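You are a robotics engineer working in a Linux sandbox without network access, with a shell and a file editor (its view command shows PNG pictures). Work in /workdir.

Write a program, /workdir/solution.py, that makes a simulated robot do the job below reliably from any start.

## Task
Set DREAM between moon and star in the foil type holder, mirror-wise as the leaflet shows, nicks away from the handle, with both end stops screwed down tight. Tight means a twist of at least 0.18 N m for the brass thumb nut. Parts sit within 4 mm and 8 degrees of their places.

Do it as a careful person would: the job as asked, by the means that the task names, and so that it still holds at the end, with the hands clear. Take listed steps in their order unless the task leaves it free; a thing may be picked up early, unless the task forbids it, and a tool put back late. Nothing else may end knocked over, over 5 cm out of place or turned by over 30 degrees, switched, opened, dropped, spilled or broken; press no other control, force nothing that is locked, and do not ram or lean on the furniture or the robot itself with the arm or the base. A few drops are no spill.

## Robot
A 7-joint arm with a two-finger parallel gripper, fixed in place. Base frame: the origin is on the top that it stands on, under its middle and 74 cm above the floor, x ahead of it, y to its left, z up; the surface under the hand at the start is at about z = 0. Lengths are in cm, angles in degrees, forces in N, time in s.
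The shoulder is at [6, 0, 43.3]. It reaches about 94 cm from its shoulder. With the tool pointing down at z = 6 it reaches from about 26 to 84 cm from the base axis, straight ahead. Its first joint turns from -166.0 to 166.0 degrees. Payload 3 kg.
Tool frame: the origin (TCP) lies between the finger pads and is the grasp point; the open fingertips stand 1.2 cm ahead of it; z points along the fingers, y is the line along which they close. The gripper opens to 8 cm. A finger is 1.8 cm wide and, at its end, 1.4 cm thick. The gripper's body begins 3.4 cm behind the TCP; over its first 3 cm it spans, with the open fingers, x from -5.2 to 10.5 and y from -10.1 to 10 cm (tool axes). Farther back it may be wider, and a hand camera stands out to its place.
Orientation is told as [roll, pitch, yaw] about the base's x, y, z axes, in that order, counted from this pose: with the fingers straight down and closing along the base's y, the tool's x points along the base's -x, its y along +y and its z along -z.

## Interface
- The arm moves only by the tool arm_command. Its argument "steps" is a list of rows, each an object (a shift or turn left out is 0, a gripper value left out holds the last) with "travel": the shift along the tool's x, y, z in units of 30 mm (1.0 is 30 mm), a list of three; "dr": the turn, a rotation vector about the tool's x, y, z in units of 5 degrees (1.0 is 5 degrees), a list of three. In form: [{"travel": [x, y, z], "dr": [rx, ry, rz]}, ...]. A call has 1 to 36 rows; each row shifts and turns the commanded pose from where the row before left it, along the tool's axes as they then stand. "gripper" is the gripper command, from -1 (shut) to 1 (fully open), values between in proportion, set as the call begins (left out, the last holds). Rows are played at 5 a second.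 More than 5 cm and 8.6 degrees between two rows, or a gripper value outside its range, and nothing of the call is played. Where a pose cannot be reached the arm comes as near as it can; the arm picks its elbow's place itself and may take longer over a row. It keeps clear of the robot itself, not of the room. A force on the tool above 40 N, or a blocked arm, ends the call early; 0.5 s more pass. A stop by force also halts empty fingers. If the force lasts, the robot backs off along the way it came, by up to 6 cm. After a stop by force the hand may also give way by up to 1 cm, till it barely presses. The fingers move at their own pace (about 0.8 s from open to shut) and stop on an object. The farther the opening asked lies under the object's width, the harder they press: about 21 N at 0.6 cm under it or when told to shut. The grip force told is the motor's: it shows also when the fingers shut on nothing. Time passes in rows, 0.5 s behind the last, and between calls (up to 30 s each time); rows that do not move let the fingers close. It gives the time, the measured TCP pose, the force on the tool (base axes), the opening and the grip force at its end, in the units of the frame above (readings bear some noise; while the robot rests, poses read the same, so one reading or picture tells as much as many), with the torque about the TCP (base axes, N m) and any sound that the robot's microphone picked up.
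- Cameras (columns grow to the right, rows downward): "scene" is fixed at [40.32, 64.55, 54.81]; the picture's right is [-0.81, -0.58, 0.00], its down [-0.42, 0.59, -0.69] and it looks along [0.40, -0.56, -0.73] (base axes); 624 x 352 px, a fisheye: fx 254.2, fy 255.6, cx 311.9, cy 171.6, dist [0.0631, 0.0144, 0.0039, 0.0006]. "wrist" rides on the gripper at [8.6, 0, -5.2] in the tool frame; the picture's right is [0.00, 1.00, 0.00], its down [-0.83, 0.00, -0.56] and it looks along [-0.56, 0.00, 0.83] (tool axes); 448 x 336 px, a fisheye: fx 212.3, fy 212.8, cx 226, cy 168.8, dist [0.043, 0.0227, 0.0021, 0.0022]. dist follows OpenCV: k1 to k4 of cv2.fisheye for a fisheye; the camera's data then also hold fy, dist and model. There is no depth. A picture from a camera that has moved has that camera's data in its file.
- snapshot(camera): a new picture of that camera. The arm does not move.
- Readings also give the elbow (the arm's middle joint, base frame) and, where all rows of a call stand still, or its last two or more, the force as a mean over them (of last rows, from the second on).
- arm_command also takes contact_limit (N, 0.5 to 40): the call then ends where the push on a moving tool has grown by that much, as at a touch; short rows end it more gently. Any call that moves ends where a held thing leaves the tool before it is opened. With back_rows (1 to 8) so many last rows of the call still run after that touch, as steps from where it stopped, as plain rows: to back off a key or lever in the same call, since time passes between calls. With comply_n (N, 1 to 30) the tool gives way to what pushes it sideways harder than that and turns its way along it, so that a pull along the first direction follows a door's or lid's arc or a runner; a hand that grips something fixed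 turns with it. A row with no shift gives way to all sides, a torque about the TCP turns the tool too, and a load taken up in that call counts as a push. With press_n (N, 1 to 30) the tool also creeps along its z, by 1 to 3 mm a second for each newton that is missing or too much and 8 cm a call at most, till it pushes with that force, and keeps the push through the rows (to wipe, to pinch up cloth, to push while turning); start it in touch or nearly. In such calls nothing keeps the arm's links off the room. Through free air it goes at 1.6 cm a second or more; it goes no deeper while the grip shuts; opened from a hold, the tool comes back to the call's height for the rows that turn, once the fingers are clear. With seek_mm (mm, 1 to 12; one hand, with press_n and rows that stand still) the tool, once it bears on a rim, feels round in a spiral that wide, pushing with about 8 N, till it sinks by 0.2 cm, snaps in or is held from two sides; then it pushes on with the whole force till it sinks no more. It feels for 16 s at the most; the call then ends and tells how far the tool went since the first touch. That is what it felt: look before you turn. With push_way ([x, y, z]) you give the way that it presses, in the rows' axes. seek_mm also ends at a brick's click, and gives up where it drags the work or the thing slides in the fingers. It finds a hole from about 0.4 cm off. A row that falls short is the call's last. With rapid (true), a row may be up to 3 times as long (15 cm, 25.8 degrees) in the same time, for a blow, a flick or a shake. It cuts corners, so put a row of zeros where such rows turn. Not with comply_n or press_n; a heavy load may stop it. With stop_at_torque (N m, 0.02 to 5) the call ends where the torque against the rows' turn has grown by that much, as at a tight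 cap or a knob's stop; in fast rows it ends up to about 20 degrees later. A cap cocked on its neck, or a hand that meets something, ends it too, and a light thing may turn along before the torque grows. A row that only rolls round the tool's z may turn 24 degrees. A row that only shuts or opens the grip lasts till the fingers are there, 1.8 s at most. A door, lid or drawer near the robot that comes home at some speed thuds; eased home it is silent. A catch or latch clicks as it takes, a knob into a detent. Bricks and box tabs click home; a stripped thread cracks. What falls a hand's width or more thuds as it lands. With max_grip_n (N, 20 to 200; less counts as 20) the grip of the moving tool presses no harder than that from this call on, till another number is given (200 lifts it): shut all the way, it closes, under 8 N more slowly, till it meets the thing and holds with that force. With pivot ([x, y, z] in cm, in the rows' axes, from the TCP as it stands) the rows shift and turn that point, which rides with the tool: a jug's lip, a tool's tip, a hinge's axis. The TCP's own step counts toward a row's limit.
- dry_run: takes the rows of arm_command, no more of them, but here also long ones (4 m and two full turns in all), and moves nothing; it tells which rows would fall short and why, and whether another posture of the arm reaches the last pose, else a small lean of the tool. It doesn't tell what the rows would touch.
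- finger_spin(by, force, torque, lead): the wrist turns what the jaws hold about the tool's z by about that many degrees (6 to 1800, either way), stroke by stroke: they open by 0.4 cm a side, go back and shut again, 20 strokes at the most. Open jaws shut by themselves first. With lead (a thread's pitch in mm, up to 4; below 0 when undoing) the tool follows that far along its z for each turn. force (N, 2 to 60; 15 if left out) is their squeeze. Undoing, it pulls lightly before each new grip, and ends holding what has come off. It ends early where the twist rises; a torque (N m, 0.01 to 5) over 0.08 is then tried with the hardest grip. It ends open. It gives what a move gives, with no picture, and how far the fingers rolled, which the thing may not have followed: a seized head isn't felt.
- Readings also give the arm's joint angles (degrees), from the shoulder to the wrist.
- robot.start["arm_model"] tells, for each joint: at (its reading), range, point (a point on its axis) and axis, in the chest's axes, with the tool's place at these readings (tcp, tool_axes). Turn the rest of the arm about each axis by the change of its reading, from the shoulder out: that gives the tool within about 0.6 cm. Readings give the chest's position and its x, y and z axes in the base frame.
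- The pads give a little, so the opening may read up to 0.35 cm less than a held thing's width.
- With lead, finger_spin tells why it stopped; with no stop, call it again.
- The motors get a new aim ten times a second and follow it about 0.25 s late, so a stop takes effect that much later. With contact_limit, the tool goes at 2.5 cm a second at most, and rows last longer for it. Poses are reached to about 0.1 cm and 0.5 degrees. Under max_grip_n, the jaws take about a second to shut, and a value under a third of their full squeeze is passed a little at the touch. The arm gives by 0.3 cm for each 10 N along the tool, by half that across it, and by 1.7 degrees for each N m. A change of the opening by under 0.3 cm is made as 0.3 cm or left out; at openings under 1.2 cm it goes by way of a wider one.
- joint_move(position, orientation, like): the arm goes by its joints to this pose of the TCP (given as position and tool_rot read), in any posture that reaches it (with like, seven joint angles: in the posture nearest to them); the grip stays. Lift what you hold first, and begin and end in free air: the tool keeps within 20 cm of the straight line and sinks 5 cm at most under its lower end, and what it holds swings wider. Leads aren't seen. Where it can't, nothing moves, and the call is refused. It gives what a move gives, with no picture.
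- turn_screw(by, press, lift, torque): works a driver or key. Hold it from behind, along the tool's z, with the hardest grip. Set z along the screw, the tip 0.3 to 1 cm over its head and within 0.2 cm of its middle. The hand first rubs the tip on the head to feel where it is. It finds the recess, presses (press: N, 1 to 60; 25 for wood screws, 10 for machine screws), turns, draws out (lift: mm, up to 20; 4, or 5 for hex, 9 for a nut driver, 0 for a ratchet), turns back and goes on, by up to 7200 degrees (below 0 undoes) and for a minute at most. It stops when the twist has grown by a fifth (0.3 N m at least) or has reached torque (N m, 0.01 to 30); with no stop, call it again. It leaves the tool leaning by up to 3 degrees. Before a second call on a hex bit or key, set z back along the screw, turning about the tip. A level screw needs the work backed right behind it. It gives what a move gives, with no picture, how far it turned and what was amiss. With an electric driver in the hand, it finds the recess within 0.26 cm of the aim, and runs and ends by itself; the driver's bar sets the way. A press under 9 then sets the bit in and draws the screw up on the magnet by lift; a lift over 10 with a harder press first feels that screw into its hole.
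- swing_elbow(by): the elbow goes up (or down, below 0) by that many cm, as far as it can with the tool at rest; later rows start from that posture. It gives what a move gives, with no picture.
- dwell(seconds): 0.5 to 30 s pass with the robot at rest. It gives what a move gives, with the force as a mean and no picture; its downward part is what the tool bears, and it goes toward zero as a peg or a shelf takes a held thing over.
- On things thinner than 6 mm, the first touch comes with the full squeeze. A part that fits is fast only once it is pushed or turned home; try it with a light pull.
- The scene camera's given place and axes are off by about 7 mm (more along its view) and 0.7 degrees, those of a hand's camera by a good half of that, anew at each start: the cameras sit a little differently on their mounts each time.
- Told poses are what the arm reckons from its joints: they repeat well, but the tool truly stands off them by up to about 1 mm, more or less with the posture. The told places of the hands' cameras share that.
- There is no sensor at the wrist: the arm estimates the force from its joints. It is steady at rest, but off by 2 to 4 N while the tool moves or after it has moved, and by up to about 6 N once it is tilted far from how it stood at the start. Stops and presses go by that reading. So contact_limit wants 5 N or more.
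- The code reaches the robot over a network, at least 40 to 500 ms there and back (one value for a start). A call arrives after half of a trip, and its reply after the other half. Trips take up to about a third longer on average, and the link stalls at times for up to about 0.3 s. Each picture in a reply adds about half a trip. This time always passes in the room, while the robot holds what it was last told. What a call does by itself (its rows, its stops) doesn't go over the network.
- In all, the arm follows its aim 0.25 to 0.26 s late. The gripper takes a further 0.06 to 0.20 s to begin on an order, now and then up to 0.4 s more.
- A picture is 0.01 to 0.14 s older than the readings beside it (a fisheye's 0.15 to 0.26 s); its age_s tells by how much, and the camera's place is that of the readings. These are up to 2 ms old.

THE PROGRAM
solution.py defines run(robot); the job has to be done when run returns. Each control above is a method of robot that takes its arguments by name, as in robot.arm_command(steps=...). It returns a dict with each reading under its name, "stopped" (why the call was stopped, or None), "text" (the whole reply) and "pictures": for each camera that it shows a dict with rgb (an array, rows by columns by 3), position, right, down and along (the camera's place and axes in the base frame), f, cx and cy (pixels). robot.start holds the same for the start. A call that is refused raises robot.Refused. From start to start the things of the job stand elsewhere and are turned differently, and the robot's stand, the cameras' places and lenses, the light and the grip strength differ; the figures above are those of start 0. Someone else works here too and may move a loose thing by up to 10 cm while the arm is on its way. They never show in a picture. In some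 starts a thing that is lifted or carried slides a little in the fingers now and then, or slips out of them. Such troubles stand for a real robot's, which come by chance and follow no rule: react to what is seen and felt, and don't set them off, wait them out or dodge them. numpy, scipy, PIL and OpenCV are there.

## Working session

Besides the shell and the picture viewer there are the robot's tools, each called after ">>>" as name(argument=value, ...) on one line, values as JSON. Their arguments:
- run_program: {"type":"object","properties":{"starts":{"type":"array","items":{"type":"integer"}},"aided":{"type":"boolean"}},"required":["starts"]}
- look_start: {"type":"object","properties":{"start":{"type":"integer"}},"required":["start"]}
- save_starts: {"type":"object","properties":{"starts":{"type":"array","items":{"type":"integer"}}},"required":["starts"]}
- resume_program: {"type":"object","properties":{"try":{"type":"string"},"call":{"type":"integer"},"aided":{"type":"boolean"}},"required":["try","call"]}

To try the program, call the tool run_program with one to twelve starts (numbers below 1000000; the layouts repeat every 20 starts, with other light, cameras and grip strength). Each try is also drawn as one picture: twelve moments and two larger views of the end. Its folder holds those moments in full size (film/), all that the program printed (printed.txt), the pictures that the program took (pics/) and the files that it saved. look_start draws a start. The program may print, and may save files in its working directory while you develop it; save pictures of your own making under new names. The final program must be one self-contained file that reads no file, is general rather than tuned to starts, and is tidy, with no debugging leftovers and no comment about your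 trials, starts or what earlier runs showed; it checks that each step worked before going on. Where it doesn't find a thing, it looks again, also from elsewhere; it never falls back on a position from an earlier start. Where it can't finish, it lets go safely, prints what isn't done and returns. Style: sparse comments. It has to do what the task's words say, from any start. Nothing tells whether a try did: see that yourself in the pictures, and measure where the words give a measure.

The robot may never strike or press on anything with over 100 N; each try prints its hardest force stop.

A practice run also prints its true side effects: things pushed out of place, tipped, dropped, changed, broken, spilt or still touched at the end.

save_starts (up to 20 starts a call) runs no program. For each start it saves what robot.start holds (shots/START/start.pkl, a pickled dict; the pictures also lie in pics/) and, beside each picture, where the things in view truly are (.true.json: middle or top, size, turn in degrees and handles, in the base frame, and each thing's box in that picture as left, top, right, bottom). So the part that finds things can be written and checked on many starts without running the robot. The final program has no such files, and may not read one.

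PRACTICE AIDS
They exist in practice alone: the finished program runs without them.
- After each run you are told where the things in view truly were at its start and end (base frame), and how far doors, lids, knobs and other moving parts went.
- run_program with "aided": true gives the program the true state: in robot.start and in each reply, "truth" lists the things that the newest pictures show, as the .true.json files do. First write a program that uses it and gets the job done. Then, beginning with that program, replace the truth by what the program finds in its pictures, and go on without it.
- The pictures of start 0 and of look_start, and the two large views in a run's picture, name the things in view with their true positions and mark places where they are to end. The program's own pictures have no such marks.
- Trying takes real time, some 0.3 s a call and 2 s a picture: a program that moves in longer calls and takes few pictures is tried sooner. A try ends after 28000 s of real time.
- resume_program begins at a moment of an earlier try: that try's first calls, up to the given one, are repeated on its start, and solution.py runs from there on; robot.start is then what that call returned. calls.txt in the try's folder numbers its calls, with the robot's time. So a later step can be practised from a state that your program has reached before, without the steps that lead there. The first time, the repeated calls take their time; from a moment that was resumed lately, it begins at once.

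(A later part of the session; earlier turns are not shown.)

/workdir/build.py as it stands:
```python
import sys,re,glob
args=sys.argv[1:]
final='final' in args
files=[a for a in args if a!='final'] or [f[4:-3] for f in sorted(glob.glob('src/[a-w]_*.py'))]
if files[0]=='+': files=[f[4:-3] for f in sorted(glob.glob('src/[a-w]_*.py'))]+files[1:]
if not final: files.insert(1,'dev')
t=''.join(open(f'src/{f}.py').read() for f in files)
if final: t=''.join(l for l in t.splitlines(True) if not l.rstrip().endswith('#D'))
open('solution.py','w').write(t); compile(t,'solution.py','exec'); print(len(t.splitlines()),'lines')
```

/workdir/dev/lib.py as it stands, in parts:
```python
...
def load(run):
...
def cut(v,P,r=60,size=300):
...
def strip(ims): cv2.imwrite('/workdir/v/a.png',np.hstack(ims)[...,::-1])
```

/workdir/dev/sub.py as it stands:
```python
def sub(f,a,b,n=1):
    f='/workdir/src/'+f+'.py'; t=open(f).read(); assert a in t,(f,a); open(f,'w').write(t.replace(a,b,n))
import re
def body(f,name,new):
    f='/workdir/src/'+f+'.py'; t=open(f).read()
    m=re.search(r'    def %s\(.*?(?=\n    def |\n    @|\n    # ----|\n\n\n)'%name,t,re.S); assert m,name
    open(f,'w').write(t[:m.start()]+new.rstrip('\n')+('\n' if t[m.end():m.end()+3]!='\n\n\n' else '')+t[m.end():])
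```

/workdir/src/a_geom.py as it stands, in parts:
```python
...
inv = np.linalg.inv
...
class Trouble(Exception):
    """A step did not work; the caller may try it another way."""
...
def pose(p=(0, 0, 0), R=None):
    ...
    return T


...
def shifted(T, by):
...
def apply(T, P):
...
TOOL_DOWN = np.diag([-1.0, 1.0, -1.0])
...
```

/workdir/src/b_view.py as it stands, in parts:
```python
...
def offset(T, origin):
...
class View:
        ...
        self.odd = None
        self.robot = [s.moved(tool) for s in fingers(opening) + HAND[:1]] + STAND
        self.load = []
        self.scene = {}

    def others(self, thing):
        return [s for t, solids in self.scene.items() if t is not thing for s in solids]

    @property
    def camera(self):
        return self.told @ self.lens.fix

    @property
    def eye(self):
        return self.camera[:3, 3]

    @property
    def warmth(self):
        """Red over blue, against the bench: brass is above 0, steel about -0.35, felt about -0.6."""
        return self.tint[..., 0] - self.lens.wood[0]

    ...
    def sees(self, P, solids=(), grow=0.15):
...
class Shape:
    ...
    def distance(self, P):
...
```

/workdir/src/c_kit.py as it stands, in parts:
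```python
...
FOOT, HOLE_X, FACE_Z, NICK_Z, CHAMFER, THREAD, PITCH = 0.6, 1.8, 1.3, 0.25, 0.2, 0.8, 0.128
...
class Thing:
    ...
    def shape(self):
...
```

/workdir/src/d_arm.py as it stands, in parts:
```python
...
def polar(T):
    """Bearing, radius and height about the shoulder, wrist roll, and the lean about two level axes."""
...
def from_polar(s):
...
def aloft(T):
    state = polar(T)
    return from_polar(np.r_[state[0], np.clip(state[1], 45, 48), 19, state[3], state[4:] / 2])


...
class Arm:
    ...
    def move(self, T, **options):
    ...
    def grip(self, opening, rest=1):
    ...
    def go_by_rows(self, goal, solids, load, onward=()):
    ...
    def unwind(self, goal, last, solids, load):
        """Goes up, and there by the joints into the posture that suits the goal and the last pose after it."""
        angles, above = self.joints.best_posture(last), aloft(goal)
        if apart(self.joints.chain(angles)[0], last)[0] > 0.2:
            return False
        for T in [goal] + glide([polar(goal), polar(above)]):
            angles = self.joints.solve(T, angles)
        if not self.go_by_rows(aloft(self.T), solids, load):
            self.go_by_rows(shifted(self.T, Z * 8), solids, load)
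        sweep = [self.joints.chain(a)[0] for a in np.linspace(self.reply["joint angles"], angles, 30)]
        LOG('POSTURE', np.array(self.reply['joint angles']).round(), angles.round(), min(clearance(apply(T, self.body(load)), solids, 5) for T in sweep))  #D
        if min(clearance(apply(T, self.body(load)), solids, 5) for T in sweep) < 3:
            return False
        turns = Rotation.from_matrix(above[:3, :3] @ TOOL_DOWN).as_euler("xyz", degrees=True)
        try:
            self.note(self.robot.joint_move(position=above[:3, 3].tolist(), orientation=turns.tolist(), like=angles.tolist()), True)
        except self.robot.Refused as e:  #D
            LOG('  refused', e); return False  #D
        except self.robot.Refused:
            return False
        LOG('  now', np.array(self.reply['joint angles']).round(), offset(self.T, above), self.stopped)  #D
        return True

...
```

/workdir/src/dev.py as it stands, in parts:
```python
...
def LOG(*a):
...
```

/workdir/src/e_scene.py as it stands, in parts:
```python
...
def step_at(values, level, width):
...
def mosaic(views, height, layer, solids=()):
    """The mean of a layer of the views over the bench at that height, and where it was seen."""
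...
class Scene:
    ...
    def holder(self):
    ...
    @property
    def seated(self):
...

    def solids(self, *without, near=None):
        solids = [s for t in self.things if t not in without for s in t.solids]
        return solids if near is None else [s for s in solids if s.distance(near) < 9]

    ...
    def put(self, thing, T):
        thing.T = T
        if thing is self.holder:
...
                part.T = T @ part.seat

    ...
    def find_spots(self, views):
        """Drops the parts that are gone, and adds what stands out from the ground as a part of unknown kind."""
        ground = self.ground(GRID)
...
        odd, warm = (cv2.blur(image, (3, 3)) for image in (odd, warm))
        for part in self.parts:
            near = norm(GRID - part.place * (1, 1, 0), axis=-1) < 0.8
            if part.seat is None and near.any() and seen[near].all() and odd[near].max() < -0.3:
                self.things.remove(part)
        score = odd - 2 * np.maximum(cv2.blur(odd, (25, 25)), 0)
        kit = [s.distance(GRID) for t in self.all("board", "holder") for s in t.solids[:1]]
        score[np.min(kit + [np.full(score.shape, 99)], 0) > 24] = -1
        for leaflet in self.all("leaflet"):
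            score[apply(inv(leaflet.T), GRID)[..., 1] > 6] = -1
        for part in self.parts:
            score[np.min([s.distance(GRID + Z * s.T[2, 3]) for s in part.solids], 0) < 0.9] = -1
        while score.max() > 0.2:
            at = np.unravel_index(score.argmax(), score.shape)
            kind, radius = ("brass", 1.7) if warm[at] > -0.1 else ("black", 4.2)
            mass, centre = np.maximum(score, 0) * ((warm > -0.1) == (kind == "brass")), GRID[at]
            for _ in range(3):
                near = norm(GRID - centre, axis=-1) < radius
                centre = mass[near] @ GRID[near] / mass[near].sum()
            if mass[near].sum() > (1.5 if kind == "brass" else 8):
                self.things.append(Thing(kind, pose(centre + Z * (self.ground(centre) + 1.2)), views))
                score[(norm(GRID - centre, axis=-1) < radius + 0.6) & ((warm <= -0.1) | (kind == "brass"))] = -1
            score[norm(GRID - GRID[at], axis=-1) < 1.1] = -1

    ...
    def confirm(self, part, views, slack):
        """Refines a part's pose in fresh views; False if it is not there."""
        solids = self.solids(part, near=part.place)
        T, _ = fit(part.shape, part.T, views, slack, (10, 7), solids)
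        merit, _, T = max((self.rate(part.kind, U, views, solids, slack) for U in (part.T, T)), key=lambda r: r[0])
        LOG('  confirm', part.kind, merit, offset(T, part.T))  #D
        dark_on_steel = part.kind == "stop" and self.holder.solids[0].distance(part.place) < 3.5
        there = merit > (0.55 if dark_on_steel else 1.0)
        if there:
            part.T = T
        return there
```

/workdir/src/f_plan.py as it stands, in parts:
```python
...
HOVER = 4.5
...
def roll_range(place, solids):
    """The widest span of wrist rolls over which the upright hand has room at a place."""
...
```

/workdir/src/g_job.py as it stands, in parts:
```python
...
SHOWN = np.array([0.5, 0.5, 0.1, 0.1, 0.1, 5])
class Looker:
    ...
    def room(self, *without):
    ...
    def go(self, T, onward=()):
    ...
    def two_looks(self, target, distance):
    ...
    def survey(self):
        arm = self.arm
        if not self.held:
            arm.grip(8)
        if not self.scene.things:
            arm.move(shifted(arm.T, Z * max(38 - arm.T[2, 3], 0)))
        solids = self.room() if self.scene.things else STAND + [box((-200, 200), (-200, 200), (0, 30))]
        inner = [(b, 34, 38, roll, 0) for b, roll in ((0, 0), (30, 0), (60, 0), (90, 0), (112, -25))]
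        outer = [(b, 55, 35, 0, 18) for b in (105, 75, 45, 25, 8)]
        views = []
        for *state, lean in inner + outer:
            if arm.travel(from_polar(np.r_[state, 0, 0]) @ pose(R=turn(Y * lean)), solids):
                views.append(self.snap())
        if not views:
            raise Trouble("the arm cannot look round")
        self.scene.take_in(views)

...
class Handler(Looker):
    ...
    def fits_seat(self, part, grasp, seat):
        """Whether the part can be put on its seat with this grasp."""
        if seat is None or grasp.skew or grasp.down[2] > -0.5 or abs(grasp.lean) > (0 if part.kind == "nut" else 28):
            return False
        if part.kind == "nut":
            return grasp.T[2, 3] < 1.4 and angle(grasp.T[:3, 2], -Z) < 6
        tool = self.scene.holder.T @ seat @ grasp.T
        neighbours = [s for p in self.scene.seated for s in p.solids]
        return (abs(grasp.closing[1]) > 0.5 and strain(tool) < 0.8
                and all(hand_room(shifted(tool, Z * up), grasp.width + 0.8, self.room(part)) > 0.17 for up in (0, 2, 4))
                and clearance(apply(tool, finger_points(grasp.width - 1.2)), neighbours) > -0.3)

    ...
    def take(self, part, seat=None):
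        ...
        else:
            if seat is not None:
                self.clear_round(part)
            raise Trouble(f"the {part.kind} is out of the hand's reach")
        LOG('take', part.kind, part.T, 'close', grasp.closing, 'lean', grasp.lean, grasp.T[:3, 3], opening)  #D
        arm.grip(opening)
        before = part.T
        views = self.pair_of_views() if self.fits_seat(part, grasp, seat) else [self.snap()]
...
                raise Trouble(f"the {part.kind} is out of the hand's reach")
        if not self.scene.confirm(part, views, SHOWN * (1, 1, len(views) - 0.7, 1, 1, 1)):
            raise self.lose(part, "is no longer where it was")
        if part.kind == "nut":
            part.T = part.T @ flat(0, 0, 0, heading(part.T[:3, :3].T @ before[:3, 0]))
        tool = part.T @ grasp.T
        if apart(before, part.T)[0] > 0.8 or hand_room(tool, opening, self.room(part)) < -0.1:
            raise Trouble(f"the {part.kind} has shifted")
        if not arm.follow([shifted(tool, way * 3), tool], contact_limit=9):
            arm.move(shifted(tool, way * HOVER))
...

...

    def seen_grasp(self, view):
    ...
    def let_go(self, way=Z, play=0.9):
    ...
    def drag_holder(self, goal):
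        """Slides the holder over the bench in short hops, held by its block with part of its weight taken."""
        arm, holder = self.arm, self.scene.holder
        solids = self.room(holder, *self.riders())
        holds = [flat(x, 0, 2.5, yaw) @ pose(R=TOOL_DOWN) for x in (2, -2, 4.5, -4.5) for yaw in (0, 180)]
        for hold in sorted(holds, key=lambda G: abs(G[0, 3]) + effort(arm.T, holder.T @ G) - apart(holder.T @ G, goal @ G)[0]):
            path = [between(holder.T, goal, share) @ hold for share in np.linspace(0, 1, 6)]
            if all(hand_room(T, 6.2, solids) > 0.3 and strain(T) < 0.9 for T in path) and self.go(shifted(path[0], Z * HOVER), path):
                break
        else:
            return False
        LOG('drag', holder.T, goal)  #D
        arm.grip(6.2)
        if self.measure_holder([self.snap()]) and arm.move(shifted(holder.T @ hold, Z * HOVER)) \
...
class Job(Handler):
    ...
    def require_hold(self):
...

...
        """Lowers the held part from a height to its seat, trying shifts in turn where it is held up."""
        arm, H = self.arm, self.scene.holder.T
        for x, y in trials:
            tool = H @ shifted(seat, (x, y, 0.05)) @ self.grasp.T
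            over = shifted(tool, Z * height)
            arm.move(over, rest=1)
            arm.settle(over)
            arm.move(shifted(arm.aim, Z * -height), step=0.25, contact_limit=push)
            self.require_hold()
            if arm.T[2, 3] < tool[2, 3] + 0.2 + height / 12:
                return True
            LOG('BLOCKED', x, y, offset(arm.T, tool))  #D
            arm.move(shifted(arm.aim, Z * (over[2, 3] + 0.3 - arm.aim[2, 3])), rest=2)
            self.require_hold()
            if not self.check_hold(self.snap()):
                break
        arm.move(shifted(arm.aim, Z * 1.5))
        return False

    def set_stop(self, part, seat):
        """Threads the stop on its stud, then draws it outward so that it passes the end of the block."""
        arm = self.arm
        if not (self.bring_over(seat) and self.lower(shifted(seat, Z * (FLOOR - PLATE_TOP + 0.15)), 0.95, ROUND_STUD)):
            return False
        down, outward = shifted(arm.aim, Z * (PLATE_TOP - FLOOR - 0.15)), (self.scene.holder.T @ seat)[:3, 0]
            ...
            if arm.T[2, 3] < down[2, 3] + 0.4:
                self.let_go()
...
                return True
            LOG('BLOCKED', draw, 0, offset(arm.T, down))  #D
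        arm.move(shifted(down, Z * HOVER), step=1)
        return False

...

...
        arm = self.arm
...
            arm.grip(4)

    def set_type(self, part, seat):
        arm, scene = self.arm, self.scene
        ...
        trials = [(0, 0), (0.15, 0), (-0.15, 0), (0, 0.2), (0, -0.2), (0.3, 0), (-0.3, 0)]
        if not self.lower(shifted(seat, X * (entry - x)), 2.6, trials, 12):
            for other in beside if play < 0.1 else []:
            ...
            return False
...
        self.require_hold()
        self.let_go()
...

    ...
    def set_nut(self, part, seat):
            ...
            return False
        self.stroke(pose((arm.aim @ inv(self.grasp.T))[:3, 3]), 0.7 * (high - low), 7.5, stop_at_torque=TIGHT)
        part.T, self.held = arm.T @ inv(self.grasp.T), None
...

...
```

```bash
cd /workdir && grep -h -B1 "SITS stop" runs/01[58]_*/log.txt | grep confirm | awk '{printf "%s ", $4}'; echo; cd dev && python3 - <<'E'
from sub import *
sub('d_arm','np.clip(state[1], 41, 47), 25,','np.clip(state[1], 45, 48), 19,')
sub('d_arm','if self.T[2, 3] < 20 and not self.go_by_rows(aloft','if not self.go_by_rows(aloft')
sub('e_scene','self.holder.solids[0].distance(part.place) < 2','self.holder.solids[0].distance(part.place) < 3.5')
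sub('e_scene','''        (odd, warm), seen = mosaic(views, ground + 1, lambda v: np.dstack([v.odd, (v.odd > 0) * step_at(v.warmth, -0.22, 0.1)]))
''','''        (odd, warm), seen = mosaic(views, ground + 1, lambda v: np.dstack([v.odd, (v.odd > 0) * step_at(v.warmth, -0.22, 0.1)]),
                                   [s for part in self.seated for s in part.solids])
''')
sub('e_scene','''    def solids(self, *without''','''    @property
    def seated(self):
        return [t for t in self.things if t.seat is not None]

    def solids(self, *without''')
sub('e_scene','''            for part in self.parts:
                if part.seat is not None:
                    part.T = T @ part.seat''','''            for part in self.seated:
                part.T = T @ part.seat''')
sub('g_job','''    def seated(self):
        return [p for p in self.scene.parts if p.seat is not None]
''','''    def riders(self):
        return [p for p in self.scene.parts if self.scene.holder.solids[0].distance(np.r_[p.place[:2], 0.4]) < 0]
''')
sub('g_job','[s for p in self.seated() for s in p.solids]','[s for p in self.scene.seated for s in p.solids]')
sub('g_job','self.seated()','self.riders()',9)
sub('g_job','''        if not self.scene.confirm(part, views, SHOWN * (1, 1, len(views) - 0.7, 1, 1, 1)):''','''        if views[0].sees(apply(part.T, part.shape.skin)).mean() < 0.7:
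            hover = arm.aim
            views = self.two_looks(part.place, 17) or views
            if not self.go(hover, [tool]):
                raise Trouble(f"the {part.kind} is out of the hand's reach")
        if not self.scene.confirm(part, views, SHOWN * (1, 1, len(views) - 0.7, 1, 1, 1)):''')
sub('g_job','def lower(self, seat, height, trials):','def lower(self, seat, height, trials, push=6):')
sub('g_job','step=0.25, contact_limit=6)\n            self.require_hold()','step=0.25, contact_limit=push)\n            self.require_hold()')
sub('g_job','2.6, trials):','2.6, trials, 12):')
sub('g_job','''        if play > 0.3:
            arm.move(shifted(arm.aim, scene.holder.T[:3, 0] * (x - entry)), step=0.12, contact_limit=6)
''','''        if part.kind != "R":
            way = x + 0.05 * np.sign(x) - (inv(scene.holder.T) @ arm.T @ inv(self.grasp.T))[0, 3]
            arm.move(shifted(arm.aim, scene.holder.T[:3, 0] * way), step=0.15, rest=1, contact_limit=16)
''')
sub('g_job','''                self.let_go()
                return True
            LOG('BLOCKED', draw''','''                self.let_go()
                self.press_stop(part, seat)
                return True
            LOG('BLOCKED', draw''')
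sub('g_job','''    def set_type(self''','''    def upright_at(self, place, part):
        """The upright tool at a place, rolled as little as its room there allows."""
        roll = np.clip(polar(self.arm.T)[3], *roll_range(place, self.room(part)))
        return from_polar(np.r_[polar(pose(place, TOOL_DOWN))[:3], roll, 0, 0])

    def press_stop(self, part, seat):
        """Presses the foot down on both sides of the stud, where it may have canted."""
        arm = self.arm
        tool = self.upright_at(apply(self.scene.holder.T @ seat, (HOLE_X, 0, FOOT - 0.1)), part)
        if self.go(shifted(tool, Z * HOVER), [tool]):
            arm.grip(1.4)
            arm.move(shifted(tool, Z * 2.5))
            arm.move(shifted(tool, Z * -0.1), step=0.3, contact_limit=20)
            LOG('  press', offset(arm.T, tool), arm.force)  #D
            arm.move(shifted(tool, Z * HOVER))
            arm.grip(4)

    def set_type(self''')
sub('g_job','''        arm, holder = self.arm, self.scene.holder
        place = apply(holder.T @ seat, Z * 0.75)
        tool = from_polar(np.r_[polar(pose(place, TOOL_DOWN))[:2], part.place[2] + 0.8, np.mean(roll_range(place, self.room(part))), 0, 0])
''','''        arm = self.arm
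        tool = self.upright_at(np.r_[(self.scene.holder.T @ seat)[:2, 3], part.place[2] + 0.8], part)
''')
E
cd .. && python3 build.py; grep -A14 "def sees" src/b_view.py
```

```text
0.85 0.87 0.87 0.79 0.77 0.84 0.81 0.74 0.74 0.79 0.83 0.68 0.82 0.88 0.89 0.86 0.83 0.80 0.79 0.80 0.74 0.80 
2081 lines
    def sees(self, P, solids=(), grow=0.15):
        seen = self.frames(self.project(P))
        eye = self.eye
        if seen.any():
            centre = P[seen].mean(0)
            radius = norm(P[seen] - centre, axis=1).max()
            way = centre - eye
            for s in [*self.robot, *self.load, *solids]:
                d = s.T[:3, 3] - eye
                miss = norm(d - way * np.clip(d @ way / (way @ way), 0, 1))
                if miss < radius + norm(s.half + grow):
                    seen[seen] = ~s.hides(eye, P[seen], grow)
        return seen
```

>>> run_program(starts=[103,108,109,110,111,112,113])

```text
start 103: the program ran to its end; ended at 1741 s after 1409 calls; force stops 25, the hardest at 58 N; side effects: none; picture: runs/019_start103/film.png
truly, at the start (base frame, cm): foil type holder middle [28.0, 30.0, 1.7], turned 0.0 degrees; star ornament middle [44.6, 24.2, 1.2], turned 143.0 degrees; brass letter m middle [-7.6, 30.1, 2.4], turned 177.0 degrees; brass letter a middle [51.4, 23.7, 2.4], turned -6.0 degrees; brass letter e middle [-0.7, 29.4, 2.4], turned 0.0 degrees; brass letter r middle [-11.8, 23.8, 2.4], turned -12.0 degrees; brass letter d middle [61.8, 30.5, 2.4], turned -84.0 degrees; moon ornament middle [-4.8, 23.1, 2.4], turned 81.0 degrees; black end stop middle [-8.1, 38.0, 2.5], turned -6.0 degrees; black end stop middle [50.1, 40.0, 2.5], turned 127.0 degrees; brass thumb nut middle [-12.2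, 48.0, 1.0], turned -141.0 degrees; brass thumb nut middle [49.3, 28.4, 2.2], turned 82.0 degrees
truly, at the end (base frame, cm): foil type holder middle [30.3, 35.4, 1.7], turned -10.0 degrees; star ornament middle [44.6, 24.2, 1.2], turned 143.0 degrees; brass letter m middle [-7.6, 30.1, 2.4], turned 177.0 degrees; brass letter a middle [51.4, 23.7, 2.4], turned -6.0 degrees; brass letter e middle [-0.7, 29.4, 2.4], turned 0.0 degrees; brass letter r middle [-11.8, 23.8, 2.4], turned -12.0 degrees; brass letter d middle [61.8, 30.5, 2.4], turned -84.0 degrees; moon ornament middle [-4.8, 23.1, 2.4], turned 81.0 degrees; black end stop middle [18.7, 33.4, 2.3], turned 170.0 degrees; black end stop middle [40.5, 29.7, 2.3], turned -10.0 degrees; brass thumb nut middle [17.0, 33.7, 2.7], turned -91.0 degrees; brass thumb nut middle [41.8, 9.1, 1.0], turned -61.0 degrees; brass letter p middle [58.4, 23.8, 2.4], turned -3.0 degrees; brass letter l middle [54.8, 30.4, 2.4], turned -177.0 degrees; second type board middle [58.3, 31.3, 0.6], turned 0.0 degrees; brass letter k middle [2.2, 22.4, 2.4], turned -6.0 degrees
Not done: nut, nut, star, M, A, E, moon, D, R (the arm stopped on its way (stopped in row 5: the held thing left the tool; the commanded pose is now the measured one)).

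start 108: the program ran to its end; ended at 1651 s after 910 calls; force stops 1, the hardest at 40 N; side effects: none; picture: runs/019_start108/film.png
truly, at the start (base frame, cm): foil type holder middle [33.0, 30.0, 1.7], turned 0.0 degrees; star ornament middle [63.2, 17.3, 1.2], turned -87.0 degrees; brass letter m middle [-3.2, 30.7, 2.4], turned 179.0 degrees; brass letter a middle [57.0, 25.5, 2.4], turned -6.0 degrees; brass letter e middle [2.4, 31.2, 2.4], turned -104.0 degrees; brass letter r middle [-7.1, 24.3, 2.4], turned -10.0 degrees; brass letter d middle [67.5, 32.2, 2.4], turned -84.0 degrees; moon ornament middle [-0.1, 23.8, 2.4], turned 83.0 degrees; black end stop middle [-6.1, 40.1, 2.5], turned 114.0 degrees; black end stop middle [59.2, 40.0, 2.5], turned 0.0 degrees; brass thumb nut middle [-2.6, 48.5, 1.0], turned -154.0 degrees; brass thumb nut middle [77.8, 43.7, 1.0], turned -71.0 degrees; foil type leaflet middle [36.2, 60.0, 13.3], turned 0.0 degrees; brass letter k middle [6.9, 23.4, 2.4], turned -4.0 degrees; brass letter l middle [60.5, 32.2, 2.4], turned -177.0 degrees; first type board middle [0.4, 31.3, 0.6], turned -4.0 degrees
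truly, at the end (base frame, cm): foil type holder middle [33.5, 30.1, 1.7], turned 0.0 degrees; star ornament middle [26.9, 26.2, 3.6], turned 0.0 degrees; brass letter m middle [29.4, 26.2, 3.6], turned 0.0 degrees; brass letter a middle [31.9, 26.2, 3.6], turned -1.0 degrees; brass letter e middle [34.1, 26.1, 3.6], turned 0.0 degrees; brass letter r middle [36.1, 26.2, 3.6], turned -1.0 degrees; brass letter d middle [38.4, 26.2, 3.6], turned 0.0 degrees; moon ornament middle [40.4, 26.2, 3.6], turned 0.0 degrees; black end stop middle [22.5, 26.2, 2.3], turned 180.0 degrees; black end stop middle [44.6, 26.2, 2.3], turned 0.0 degrees; brass thumb nut middle [20.8, 26.2, 2.7], turned 157.0 degrees; brass thumb nut middle [46.3, 26.1, 2.7], turned 21.0 degrees; brass letter l middle [60.5, 32.2, 2.4], turned -177.0 degrees; brass letter k middle [6.9, 23.4, 2.4], turned -4.0 degrees; brass letter p middle [64.0, 25.5, 2.4], turned -3.0 degrees; second type board middle [64.0, 33.0, 0.6], turned 0.0 degrees

start 109: the program ran to its end; ended at 1446 s after 1044 calls; force stops 0; side effects: none; picture: runs/019_start109/film.png
truly, at the start (base frame, cm): foil type holder middle [33.0, 30.0, 1.7], turned 0.0 degrees; star ornament middle [56.0, 19.1, 1.2], turned -33.0 degrees; brass letter m middle [-3.6, 32.9, 2.4], turned -179.0 degrees; brass letter a middle [57.7, 26.0, 2.4], turned -9.0 degrees; brass letter e middle [3.4, 32.7, 2.4], turned 4.0 degrees; brass letter r middle [-7.3, 26.3, 2.4], turned -8.0 degrees; brass letter d middle [68.5, 32.2, 2.4], turned -87.0 degrees; moon ornament middle [-0.3, 26.1, 2.4], turned 85.0 degrees; black end stop middle [-7.2, 41.7, 2.5], turned -174.0 degrees; black end stop middle [60.6, 40.4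, 2.5], turned -3.0 degrees; brass thumb nut middle [3.4, 40.9, 2.2], turned 64.0 degrees; brass thumb nut middle [76.4, 36.7, 2.2], turned 15.0 degrees; brass letter p middle [64.7, 25.6, 2.4], turned -6.0 degrees; brass letter l middle [61.5, 32.5, 2.4], turned -180.0 degrees; second type board middle [65.1, 33.1, 0.6], turned -3.0 degrees
truly, at the end (base frame, cm): foil type holder middle [33.6, 30.5, 1.7], turned 0.0 degrees; star ornament middle [27.0, 26.6, 3.6], turned 0.0 degrees; brass letter m middle [29.5, 26.6, 3.6], turned 0.0 degrees; brass letter a middle [32.0, 26.6, 3.6], turned 1.0 degrees; brass letter e middle [34.1, 26.6, 3.6], turned 2.0 degrees; brass letter r middle [36.1, 26.6, 3.6], turned 0.0 degrees; brass letter d middle [38.4, 26.6, 3.6], turned 0.0 degrees; moon ornament middle [40.4, 26.6, 3.6], turned 0.0 degrees; black end stop middle [22.5, 26.5, 2.3], turned 180.0 degrees; black end stop middle [44.6, 26.6, 2.3], turned 0.0 degrees; brass thumb nut middle [20.8, 26.6, 2.7], turned 151.0 degrees; brass thumb nut middle [46.3, 26.5, 2.7], turned 124.0 degrees; brass letter l middle [61.5, 32.5, 2.4], turned -180.0 degrees; brass letter k middle [6.7, 25.9, 2.4], turned -2.0 degrees; brass letter p middle [64.7, 25.6, 2.4], turned -6.0 degrees; foil type leaflet middle [32.4, 59.1, 13.3], turned 3.0 degrees

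start 110: the program ran to its end; ended at 1766 s after 986 calls; force stops 1, the hardest at 40 N; side effects: none; picture: runs/019_start110/film.png
truly, at the start (base frame, cm): foil type holder middle [23.0, 30.0, 1.7], turned 0.0 degrees; star ornament middle [47.3, 18.2, 1.2], turned -153.0 degrees; brass letter m middle [-14.9, 29.7, 2.4], turned 163.0 degrees; brass letter a middle [49.2, 22.8, 2.4], turned 71.0 degrees; brass letter e middle [-4.7, 27.6, 2.4], turned 169.0 degrees; brass letter r middle [-18.0, 23.5, 2.4], turned -17.0 degrees; brass letter d middle [58.7, 30.6, 2.4], turned -89.0 degrees; moon ornament middle [-11.1, 22.2, 2.4], turned 76.0 degrees; black end stop middle [-13.1, 37.3, 2.5], turned -11.0 degrees; black end stop middle [49.8, 37.6, 2.5], turned -150.0 degrees; brass thumb nut middle [-5.5, 49.3, 1.0], turned -142.0 degrees; brass thumb nut middle [55.1, 45.2, 1.3], turned 177.0 degrees; foil type leaflet middle [21.8, 59.1, 13.3], turned -1.0 degrees; brass letter l middle [51.7, 31.1, 2.4], turned 178.0 degrees; ten dollar note middle [25.0, 85.0, 18.0], its own corners [[21.7, 92.8, 18.0], [21.7, 77.2, 18.0], [28.3, 77.2, 18.0], [28.3, 92.8, 18.0]], 100% lying open
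truly, at the end (base frame, cm): foil type holder middle [23.0, 30.1, 1.7], turned 0.0 degrees; star ornament middle [16.4, 26.2, 3.6], turned 0.0 degrees; brass letter m middle [18.9, 26.1, 3.6], turned 0.0 degrees; brass letter a middle [21.5, 26.1, 3.6], turned 1.0 degrees; brass letter e middle [23.6, 26.2, 3.6], turned 1.0 degrees; brass letter r middle [25.7, 26.2, 3.6], turned 1.0 degrees; brass letter d middle [27.9, 26.2, 3.6], turned 0.0 degrees; moon ornament middle [29.9, 26.3, 3.6], turned 0.0 degrees; black end stop middle [12.0, 26.1, 2.3], turned -180.0 degrees; black end stop middle [34.1, 26.3, 2.3], turned 0.0 degrees; brass thumb nut middle [10.3, 26.1, 2.7], turned -168.0 degrees; brass thumb nut middle [35.8, 26.3, 2.7], turned 153.0 degrees; brass letter l middle [51.7, 31.1, 2.4], turned 178.0 degrees; brass letter p middle [54.7, 24.2, 2.4], turned -8.0 degrees; second type board middle [55.3, 31.7, 0.6], turned -5.0 degrees; brass letter k middle [-4.3, 20.8, 2.4], turned -11.0 degrees

start 111: the program ran to its end; ended at 1437 s after 788 calls; force stops 0; side effects: none; picture: runs/019_start111/film.png
truly, at the start (base frame, cm): foil type holder middle [28.0, 30.0, 1.7], turned 0.0 degrees; star ornament middle [69.3, 19.7, 2.4], turned 67.0 degrees; brass letter m middle [-9.0, 32.1, 2.4], turned -179.0 degrees; brass letter a middle [52.9, 20.9, 2.4], turned 0.0 degrees; brass letter e middle [-3.4, 31.2, 2.4], turned -57.0 degrees; brass letter r middle [-12.8, 25.5, 2.4], turned -8.0 degrees; brass letter d middle [59.9, 29.5, 2.4], turned 69.0 degrees; moon ornament middle [-5.8, 25.2, 2.4], turned 85.0 degrees; black end stop middle [-12.6, 41.3, 2.5], turned 101.0 degrees; black end stop middle [53.5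, 35.6, 2.5], turned 6.0 degrees; brass thumb nut middle [-3.3, 38.1, 2.2], turned 49.0 degrees; brass thumb nut middle [70.8, 41.5, 1.3], turned 94.0 degrees; brass letter p middle [59.9, 21.7, 2.4], turned 3.0 degrees; brass letter l middle [55.7, 28.0, 2.4], turned -171.0 degrees; second type board middle [59.0, 29.1, 0.6], turned 6.0 degrees
truly, at the end (base frame, cm): foil type holder middle [28.2, 30.6, 1.7], turned 1.0 degrees; star ornament middle [21.7, 26.7, 3.6], turned 1.0 degrees; brass letter m middle [24.2, 26.7, 3.6], turned 1.0 degrees; brass letter a middle [26.7, 26.7, 3.6], turned 1.0 degrees; brass letter e middle [28.8, 26.8, 3.6], turned 1.0 degrees; brass letter r middle [30.8, 26.8, 3.6], turned -1.0 degrees; brass letter d middle [33.0, 26.8, 3.6], turned 1.0 degrees; moon ornament middle [35.0, 26.8, 3.6], turned 1.0 degrees; black end stop middle [17.2, 26.6, 2.3], turned -179.0 degrees; black end stop middle [39.3, 26.8, 2.3], turned 0.0 degrees; brass thumb nut middle [15.5, 26.6, 2.7], turned 83.0 degrees; brass thumb nut middle [41.0, 26.8, 2.7], turned -141.0 degrees; brass letter l middle [55.7, 28.0, 2.4], turned -171.0 degrees; brass letter k middle [1.2, 25.0, 2.4], turned -2.0 degrees; foil type leaflet middle [25.8, 57.5, 13.3], turned 1.0 degrees; second type board middle [59.0, 29.1, 0.6], turned 6.0 degrees

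start 112: the program ran to its end; ended at 1881 s after 1445 calls; force stops 51, the hardest at 74 N; side effects: none; picture: runs/019_start112/film.png
truly, at the start (base frame, cm): foil type holder middle [33.0, 30.0, 1.7], turned 0.0 degrees; star ornament middle [70.6, 16.2, 1.2], turned 65.0 degrees; brass letter m middle [-2.0, 29.5, 2.4], turned -178.0 degrees; brass letter a middle [57.3, 26.4, 2.4], turned -14.0 degrees; brass letter e middle [5.0, 29.4, 2.4], turned 5.0 degrees; brass letter r middle [-5.6, 22.9, 2.4], turned -7.0 degrees; brass letter d middle [68.6, 31.5, 2.4], turned -92.0 degrees; moon ornament middle [1.4, 22.8, 2.4], turned 86.0 degrees; black end stop middle [-3.7, 36.3, 2.5], turned 138.0 degrees; black end stop middle [59.3, 42.5, 2.5], turned 51.0 degrees; brass thumb nut middle [6.4, 33.6, 2.2], turned 1.0 degrees; brass thumb nut middle [74.9, 41.2, 2.2], turned 170.0 degrees; brass letter p middle [64.2, 25.4, 2.4], turned -11.0 degrees; brass letter l middle [61.7, 32.5, 2.4], turned 175.0 degrees; second type board middle [65.3, 32.8, 0.6], turned -8.0 degrees
truly, at the end (base frame, cm): foil type holder middle [35.1, 32.5, 1.7], turned 2.0 degrees; star ornament middle [28.6, 28.5, 3.6], turned 2.0 degrees; brass letter m middle [31.1, 28.5, 3.6], turned 2.0 degrees; brass letter a middle [33.5, 28.6, 3.6], turned 2.0 degrees; brass letter e middle [35.8, 28.7, 3.6], turned 2.0 degrees; brass letter r middle [37.7, 28.7, 3.6], turned 2.0 degrees; brass letter d middle [39.8, 28.7, 3.6], turned 2.0 degrees; moon ornament middle [42.0, 28.9, 3.6], turned 1.0 degrees; black end stop middle [24.2, 28.3, 2.3], turned -179.0 degrees; black end stop middle [46.2, 28.9, 2.3], turned 1.0 degrees; brass thumb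 nut middle [22.4, 28.3, 2.7], turned -50.0 degrees; brass thumb nut middle [47.9, 29.0, 2.7], turned 79.0 degrees; foil type leaflet middle [28.7, 56.6, 13.3], turned -3.0 degrees; first type board middle [1.5, 30.3, 0.6], turned -1.0 degrees; brass letter l middle [61.7, 32.5, 2.4], turned 175.0 degrees; brass letter p middle [64.2, 25.4, 2.4], turned -11.0 degrees

start 113: the program ran to its end; ended at 1673 s after 1038 calls; force stops 0; side effects: none; picture: runs/019_start113/film.png
truly, at the start (base frame, cm): foil type holder middle [28.0, 30.0, 1.7], turned 0.0 degrees; star ornament middle [61.9, 16.4, 1.2], turned 114.0 degrees; brass letter m middle [-10.3, 31.2, 2.4], turned -174.0 degrees; brass letter a middle [54.5, 24.8, 2.4], turned 4.0 degrees; brass letter e middle [-3.3, 31.5, 2.4], turned 9.0 degrees; brass letter r middle [-13.5, 24.3, 2.4], turned -3.0 degrees; brass letter d middle [63.4, 34.6, 2.4], turned -43.0 degrees; moon ornament middle [-6.5, 24.6, 2.4], turned 90.0 degrees; black end stop middle [-14.0, 38.8, 2.5], turned 37.0 degrees; black end stop middle [54.1, 39.5, 2.5], turned 10.0 degrees; brass thumb nut middle [-1.8, 42.5, 2.2], turned -99.0 degrees; brass thumb nut middle [52.8, 46.3, 1.3], turned 6.0 degrees; brass letter l middle [56.8, 32.0, 2.4], turned -167.0 degrees; brass letter p middle [61.4, 26.1, 2.4], turned 7.0 degrees; second type board middle [60.1, 33.4, 0.6], turned 10.0 degrees
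truly, at the end (base frame, cm): foil type holder middle [28.2, 30.4, 1.7], turned 0.0 degrees; star ornament middle [21.6, 26.5, 3.6], turned 1.0 degrees; brass letter m middle [24.2, 26.5, 3.6], turned 1.0 degrees; brass letter a middle [26.8, 26.5, 3.6], turned 0.0 degrees; brass letter e middle [29.0, 26.5, 3.6], turned 0.0 degrees; brass letter r middle [30.9, 26.6, 3.6], turned 0.0 degrees; brass letter d middle [33.0, 26.5, 3.6], turned 0.0 degrees; moon ornament middle [35.1, 26.6, 3.6], turned 0.0 degrees; black end stop middle [17.2, 26.5, 2.3], turned -179.0 degrees; black end stop middle [39.2, 26.6, 2.3], turned 0.0 degrees; brass thumb nut middle [15.5, 26.4, 2.7], turned -123.0 degrees; brass thumb nut middle [41.0, 26.6, 2.7], turned -61.0 degrees; brass letter l middle [56.8, 32.0, 2.4], turned -167.0 degrees; brass letter k middle [0.5, 25.0, 2.4], turned 3.0 degrees; brass letter p middle [61.4, 26.1, 2.4], turned 7.0 degrees; foil type leaflet middle [24.5, 60.5, 13.3], turned 0.0 degrees
```

```bash
cd /workdir; dev/sm 019_ | sed 's/FORCE[0-9]*@\([0-9]*\)\(x[0-9]*\)\?\( FORCE[0-9]*@[0-9x]*\)\+/FORCES@\1/g' | cut -c1-520; n=$(grep -m1 "passed its limit" runs/019_start112/log.txt | cut -d'|' -f1); W=150 N=26 dev/lg 019_start112 $((n-16)) $((n+7)) "dry\|  id" | sed 's/{.gripper.: \(-\?[01].[0-9]\)[0-9]*}/g\1/'
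```

```text
019_start103 drag@55 FORCE44@61 stop@111 B0.8@135 stop@158 !nut is not tight on its stud@362 B1.2@395 B1.3@402x2 B1.2@416 FORCE40@419 B1.3@423 FORCE40@426 B1.2@430 B1.4@437 FORCE43@444 B1.4@444 B1.2@451x2 B1.3@465 FORCE40@468x2 B1.3@472 B1.4@479 down@484 drag@492 B1.1@531x2 B1.2@545 B1.1@552 B1.2@559x3 FORCE40@576 B1.2@580 FORCE40@583 B1.2@587 FORCE40@590 B1.2@594 FORCE40@597 B1.2@601x3 down@620 B1.1@648 B1.2@655x10 FORCE58@721 B1.2@725x2 down@737 B1.1@767 B1.2@774x3 FORCE44@795 B1.4@795 FORCE56@802 B1.4@802 B1.3@8
019_start108 drag@56 FORCE40@62 drag@73 stop@128x2 nut@378 down@389 B0.8@418 B0.9@425 nut@557 star@589 down@599 M@637 !A is not between fingers@649 down@684 A@722 E@754 moon@794 D@825 down@843 R@880 LINE@886 drag@888 LINE@909
019_start109 drag@59 stop@114x2 nut@375 down@419 nut@550 down@560 star@598 M@630 A@662 down@683x6 E@854 moon@880 D@912 down@922x2 B1.9@979x2 B2.0@993 B1.1@1000 R@1014 LINE@1020 drag@1022 LINE@1043
019_start110 drag@58 FORCE40@64 drag@75 stop@130x2 nut@287 down@297x2 nut@426 down@436x3 star@514 down@524 M@561 A@593 down@604 E@642 down@660x7 moon@878 D@908 down@918 R@955 LINE@961 drag@963 LINE@985
019_start111 drag@61 stop@114 B0.6@139 stop@162 !nut is no longer where it was@170 nut@327 down@337x2 B0.6@407 B0.8@412 nut@496 star@528 down@539 M@577 A@609 E@641 moon@681 D@712 down@723 R@758 LINE@764 drag@766 LINE@787
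019_start112 drag@55 stop@109 down@130 stop@176 !nut is not tight on its stud@248 down@270 FORCE40@299 B1.4@300 FORCE56@305 B1.9@307 FORCE49@312 B1.7@314 FORCE50@319 B1.7@321 FORCE49@326 B1.7@328 FORCES@332 B1.7@335 FORCE52@340 B1.7@342 FORCES@346 B1.7@349 FORCE55@354 B1.7@356 FORCES@360 B1.7@363 FORCE52@368 B1.7@370 FORCE52@374 B1.9@377 FORCES@381 B1.8@384 down@389 FORCE43@444 B1.4@444 FORCES@448 B1.9@451 FORCE48@456 B1.8@458 FORCES@462 B1.8@465 FORCES@469 B1.8@472 FORCE52@477 B1.7@479 FORCE57@484 B1.8@486 FORCES@
019_start113 drag@56 B0.6@95 B0.7@102 stop@125 !arm stopped on its way (stopped in row 18: held thing left too@139 !stop could not be reached@157x2 down@203 stop@247 nut@462 drag@464 dry@477 down@490x2 B0.8@533 B0.9@540 B0.7@545 B0.8@550 nut@633 star@665 !arm stopped on its way (stopped in row 36: arm was blocked (ar@667 POSTURE@669 down@680 M@718 A@747 down@758 E@796 !moon could not be reached@814 dry@821x3 moon@866 !D did not come up@878 D@934 down@944x2 R@1008 LINE@1014 drag@1016 LINE@1037
284|65   mv 2 [43.2,12.7,6.35] [-0.1,0.08,0.02] [-0.1, 0.0, -179.2] F [-0.4,-0.1,-1.2] w 4.00
284|66   confirm nut 1.72 [-0.03,0.0,-0.09,0.0,-0.01,-2.86]
285|66   mv 2 [43.17,12.7,1.75] [-0.04,0.02,-0.02] [-0.1, 0.2, -179.2] F [-0.3,0.2,1.8] w 4.00 {'contact_limit': 9}
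286|66   mv 2 [43.17,12.7,1.75] [-0.06,0.02,-0.02] [-0.1, 0.2, -179.2] F [-0.11,0.17,1.81] w 2.48 g-1.0
286|66   grip 2.48 40.10
287|66   hold 0.68 [0.21,0.04,-0.19,-0.6,0.43,0.01]
288|66   mv 4 [43.17,12.7,6.25] [-0.08,-0.02,0.01] [-0.1, 0.2, -179.3] F [0.1,0.1,-4.5] w 2.48
290|66   mv 12 [22.3,28.56,7.33] [-0.05,-0.1,0.05] [-0.2, 0.4, -144.7] F [2.63,2.29,-2.07] w 2.48
293|66   mv 4 [16.59,24.52,7.83] [-0.07,-0.09,0.06] [-0.2, 0.4, -144.7] F [1.07,-0.8,-1.75] w 2.48
295|66   mv 2 [22.3,28.56,7.33] [-0.0,-0.07,0.11] [-0.3, 0.5, -144.7] F [0.3,0.2,-1.5] w 2.48
295|66   holder 0.50 [0.01,-0.1,-0.1,-0.0,0.01,0.56] <[35.17,28.64,-0.04] yaw 1.2>
295|66   hold 0.67 [-0.07,0.0,0.02,-0.47,0.53,0.0]
296|66   mv 2 [22.31,28.34,5.28] [-0.06,0.04,0.38] [-0.3, 0.4, -144.0] F [0.0,1.8,10.4] w 2.48
297|66   mv 2 [22.36,28.3,4.97] [-0.12,0.08,0.65] [-0.3, 0.4, -144.0] F [-1.5,-1.5,20.7] w 2.48 ASTRAY
298|66   mv 2 [22.3,28.35,5.35] [-0.04,0.03,0.26] [0.0, 0.0, -144.2] F [-3.0,0.4,26.2] w 2.48
299|66   mv 2 [22.34,28.31,5.08] [-0.08,0.02,0.59] [0.2, -0.1, -144.3] F [-1.4,-1.3,0.5] w 2.48 stopped in row 2: the force on the tool passed its lim
300|66   mv 5 [22.26,28.33,4.57] [-0.02,0.02,1.04] [0.0, 0.0, -144.2] F [-1.6,0.7,-0.2] w 2.48 {'contact_limit': 6} stopped in row 1: the force on the
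300|66 BLOCKED 0 0 [-0.07,0.01,1.43,-0.04,0.03,-0.02]
301|66   mv 3 [22.24,28.35,5.58] [0.0,0.0,0.03] [0.0, 0.0, -144.2] F [-1.8,0.45,-0.31] w 2.48
302|67   hold 0.55 [0.39,-0.02,-0.39,1.04,4.72,-0.06]
303|67   mv 2 [22.15,28.13,4.92] [0.16,0.3,0.75] [0.7, -3.9, -144.2] F [0.5,3.5,18.9] w 2.44 ASTRAY
304|67   mv 2 [22.18,28.19,5.07] [0.05,0.18,0.57] [0.7, -4.1, -144.0] F [1.3,5.2,35.4] w 2.48
305|67   mv 2 [22.12,27.99,4.5] [0.11,0.35,1.15] [0.6, -4.0, -144.0] F [-0.3,0.4,-1.1] w 2.48 stopped in row 2: the force on the tool passed its limit
306|67   mv 2 [22.16,28.17,5.07] [0.05,0.17,0.57] [0.7, -4.0, -144.0] F [0.9,3.0,17.6] w 2.48
```

```bash
cd /workdir && f() { sed 's/{.gripper.: \(-\?[01].[0-9]\)[0-9]*}/g\1/; s/stop_at_torque/tq/; s/np.float64//'; }; W=125 N=30 dev/lg 019_start112 196 249 | f | tail -9;  W=140 dev/lg 019_start112 239 246 "dry\|  id" | f; echo; N=99 W=100 dev/lg 019_start103 160 363 | grep " nut 0" | awk '{split($4,a,","); printf "%s:%s/%s ", substr($1,1,3),$3,a[3]}'; echo; W=140 dev/lg 019_start103 352 359 "dry\|  id" | f; cd dev; python3 - <<'E'
from lib import *
V=load('019_start112'); W=load('019_start103')
a=[k for k in V if k<248][-2:]; b=[k for k in W if k<362][-2:]
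strip([cut(V[k],V[k].tool[:3,3]-Z*.7,65) for k in a]+[cut(W[k],W[k].tool[:3,3]-Z*.7,65) for k in b])
E
```

```text
204|53   nut 0.43 [0.02,-0.01,0.6,-0.09,-0.07,0.01]
210|53   nut 0.45 [0.01,-0.02,0.57,0.05,0.08,0.01]
216|53   nut 0.46 [0.01,-0.01,0.57,0.01,0.04,0.02]
222|54   nut 0.47 [0.02,-0.01,0.55,-0.13,-0.03,0.01]
228|54   nut 0.46 [0.01,-0.01,0.54,0.0,0.13,0.01]
234|54   nut 0.51 [0.01,-0.01,0.49,-0.08,-0.1,0.02]
240|55   nut 0.46 [0.02,-0.01,0.46,-0.13,-0.05,0.01]
246|55   nut 0.40 [0.01,-0.02,0.41,-0.03,0.09,0.01]
248|55 TROUBLE the nut is not tight on its stud
239|54   mv 13 [22.35,28.6,3.96] [0.06,-0.06,0.1] [-0.2, -0.1, -124.8] F [-0.49,0.55,-1.28] w 3.48
240|55   nut 0.46 [0.02,-0.01,0.46,-0.13,-0.05,0.01]
241|55   mv 1 [22.35,28.6,3.96] [0.06,-0.06,0.1] [-0.2, 0.0, -124.8] F [-0.53,0.99,-0.79] w 3.48
242|55   mv 1 [22.35,28.6,3.96] [0.09,-0.07,0.1] [-0.2, 0.0, -124.9] F [0.2,0.39,-0.64] w 2.52 g-1.0
243|55   mv 11 [22.35,28.6,3.93] [0.06,0.06,0.1] [-0.2, -0.1, 155.3] F [-1.4,5.3,-1.7] w 2.52 {'tq': 0.2805}
244|55   mv 1 [22.35,28.6,3.93] [0.04,-0.09,0.11] [-0.2, -0.1, 155.1] F [-1.03,2.58,-2.27] w 3.51 g-0.1
245|55   mv 13 [22.35,28.6,3.93] [0.03,-0.08,0.14] [-0.2, 0.3, -125.0] F [-0.72,0.6,-0.55] w 3.51
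246|55   nut 0.40 [0.01,-0.02,0.41,-0.03,0.09,0.01]

186:0.54/0.77 192:0.56/0.74 198:0.54/0.69 204:0.53/0.66 210:0.53/0.65 216:0.45/0.68 222:0.48/0.59 228:0.51/0.59 234:0.47/0.58 240:0.49/0.55 246:0.49/0.55 252:0.49/0.52 258:0.50/0.49 264:0.52/0.48 270:0.46/0.48 276:0.43/0.48 282:0.44/0.4 288:0.43/0.4 294:0.44/0.37 300:0.42/0.35 306:0.44/0.34 312:0.42/0.33 318:0.41/0.28 324:0.44/0.3 330:0.40/0.3 336:0.41/0.21 342:0.42/0.17 348:0.45/0.14 354:0.44/0.2 360:0.40/0.23 
352|73   mv 1 [16.59,32.81,3.51] [0.09,-0.14,-0.05] [0.1, 0.2, -177.0] F [1.12,2.01,-2.69] w 3.54 g-0.1
353|73   mv 11 [16.59,32.81,3.51] [-0.01,0.01,-0.02] [-0.2, -0.2, -112.3] F [1.88,2.25,-0.87] w 3.54
354|73   nut 0.44 [0.01,-0.01,0.2,0.09,0.09,0.01]
355|73   mv 1 [16.59,32.81,3.58] [-0.01,0.0,-0.01] [-0.2, -0.2, -112.3] F [2.1,2.6,-1.2] w 3.54
356|73   mv 1 [16.59,32.81,3.58] [0.25,-0.09,-0.02] [0.0, -0.2, -112.4] F [5.42,-0.86,-0.53] w 2.52 g-1.0
357|73   mv 11 [16.59,32.81,3.55] [0.27,-0.07,0.01] [0.1, -0.1, -112.9] F [-0.6,2.4,-0.6] w 2.52 {'tq': 0.2462875} stopped in ro
358|73   mv 1 [16.86,32.74,3.56] [-0.01,0.0,-0.01] [0.1, -0.1, -112.9] F [-0.32,2.56,-2.7] w 3.51 g-0.1
359|73   mv 3 [16.59,32.81,3.56] [-0.01,-0.03,-0.01] [0.1, -0.1, -112.8] F [-0.34,1.03,-1.88] w 3.51
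```

View /workdir/v/a.png

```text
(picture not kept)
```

```bash
cd /workdir && W=125 N=99 dev/lg 019_start109 670 740 | grep -v "confirm\|grip\|holder" | head -12; echo;  W=125 N=99 dev/lg 019_start110 660 715 | grep -v "confirm\|grip\|holder" | head -8; echo; W=160 dev/lg 019_start113 140 157 "dry\|gripper" | grep "take\|contact\| id " | tail -4;  W=160 dev/lg 019_start113 797 814 "dry\|gripper" | grep "take\|contact\|confirm"; W=100 dev/lg 019_start109 970 980 | grep slot
```

```text
673|109   hold 0.75 [-0.08,-0.04,0.0,-0.05,0.06,-0.07]
681|110   hold 0.62 [0.13,0.01,-0.13,-0.24,-6.08,-0.08]
683|110 set down <[43.11,12.97,1.04] yaw -20.0>
684|111   hold 0.60 [-0.08,0.0,0.05,0.11,-0.59,0.14]
691|112 take E <[43.05,13.05,1.0] yaw -20.8> close [-0.0,-1.0,-0.0] lean 0 [0.0,0.0,1.2] 3.90
700|113   hold 0.62 [-0.06,-0.03,-0.06,-0.15,-6.88,-0.08]
708|113   hold 0.63 [0.04,-0.03,-0.09,-0.19,-6.03,-0.34]
710|114 set down <[43.12,12.98,1.04] yaw -20.0>
711|115   hold 0.70 [-0.06,0.0,0.04,0.06,-1.01,0.17]
718|116 take E <[43.13,13.04,1.0] yaw -20.5> close [-0.0,-1.0,-0.0] lean 0 [0.0,0.0,1.2] 3.90
727|117   hold 0.65 [-0.05,-0.03,-0.06,-0.02,-6.71,-0.04]
735|117   hold 0.57 [-0.04,-0.04,-0.09,-0.18,-6.57,-0.23]

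660|105 set down <[41.29,8.9,1.04] yaw 5.0>
661|105   hold 0.54 [0.14,0.0,0.02,0.39,-9.84,-7.9]
688|123 take moon <[41.08,8.76,1.0] yaw 21.5> close [0.0,1.0,0.0] lean 0 [0.0,0.0,1.2] 3.90
697|123   hold 0.54 [-0.19,-0.02,-0.05,0.32,2.28,-0.3]
705|124   hold 0.55 [0.11,0.0,-0.06,-0.29,-2.39,0.26]
707|125 set down <[41.31,8.93,1.04] yaw 0.0>
708|125   hold 0.47 [-0.17,0.01,0.09,-0.24,6.64,0.06]
715|127 take moon <[41.39,9.0,1.0] yaw -5.4> close [0.0,1.0,0.0] lean 0 [0.0,0.0,1.2] 3.90

151|54   id [6.71,37.68,1.2] stop 1.80 1.52 False <[6.78,37.58,1.3] yaw -94.4> [17, 27, 28]
153|54 take stop <[6.78,37.58,1.3] yaw -94.4> close [1.0,0.0,0.0] lean 0 [-2.59,0.0,0.5] 2.58
156|54   mv 2 [6.84,40.26,1.76] [-0.05,-0.01,0.17] [-0.1, -0.1, 175.5] F [4.2,-1.2,-0.8] w 2.61 {'contact_limit': 9} stopped in row 2: the force on the tool cha
798|126 take moon <[-6.39,24.77,2.2] yaw 89.6> close [0.0,1.0,0.0] lean 20 [0.5,0.0,1.36] 3.90
812|127   confirm moon 2.39 [-0.04,-0.1,-0.05,0.0,0.0,-0.47]
813|127   mv 2 [-6.42,25.17,3.52] [0.02,0.43,2.46] [0.2, 20.0, 89.2] F [1.9,0.3,-2.5] w 3.89 {'contact_limit': 9} ASTRAY {'out of reach, approached as far as th
974|149   slot 2.66 2.64 2.65
```

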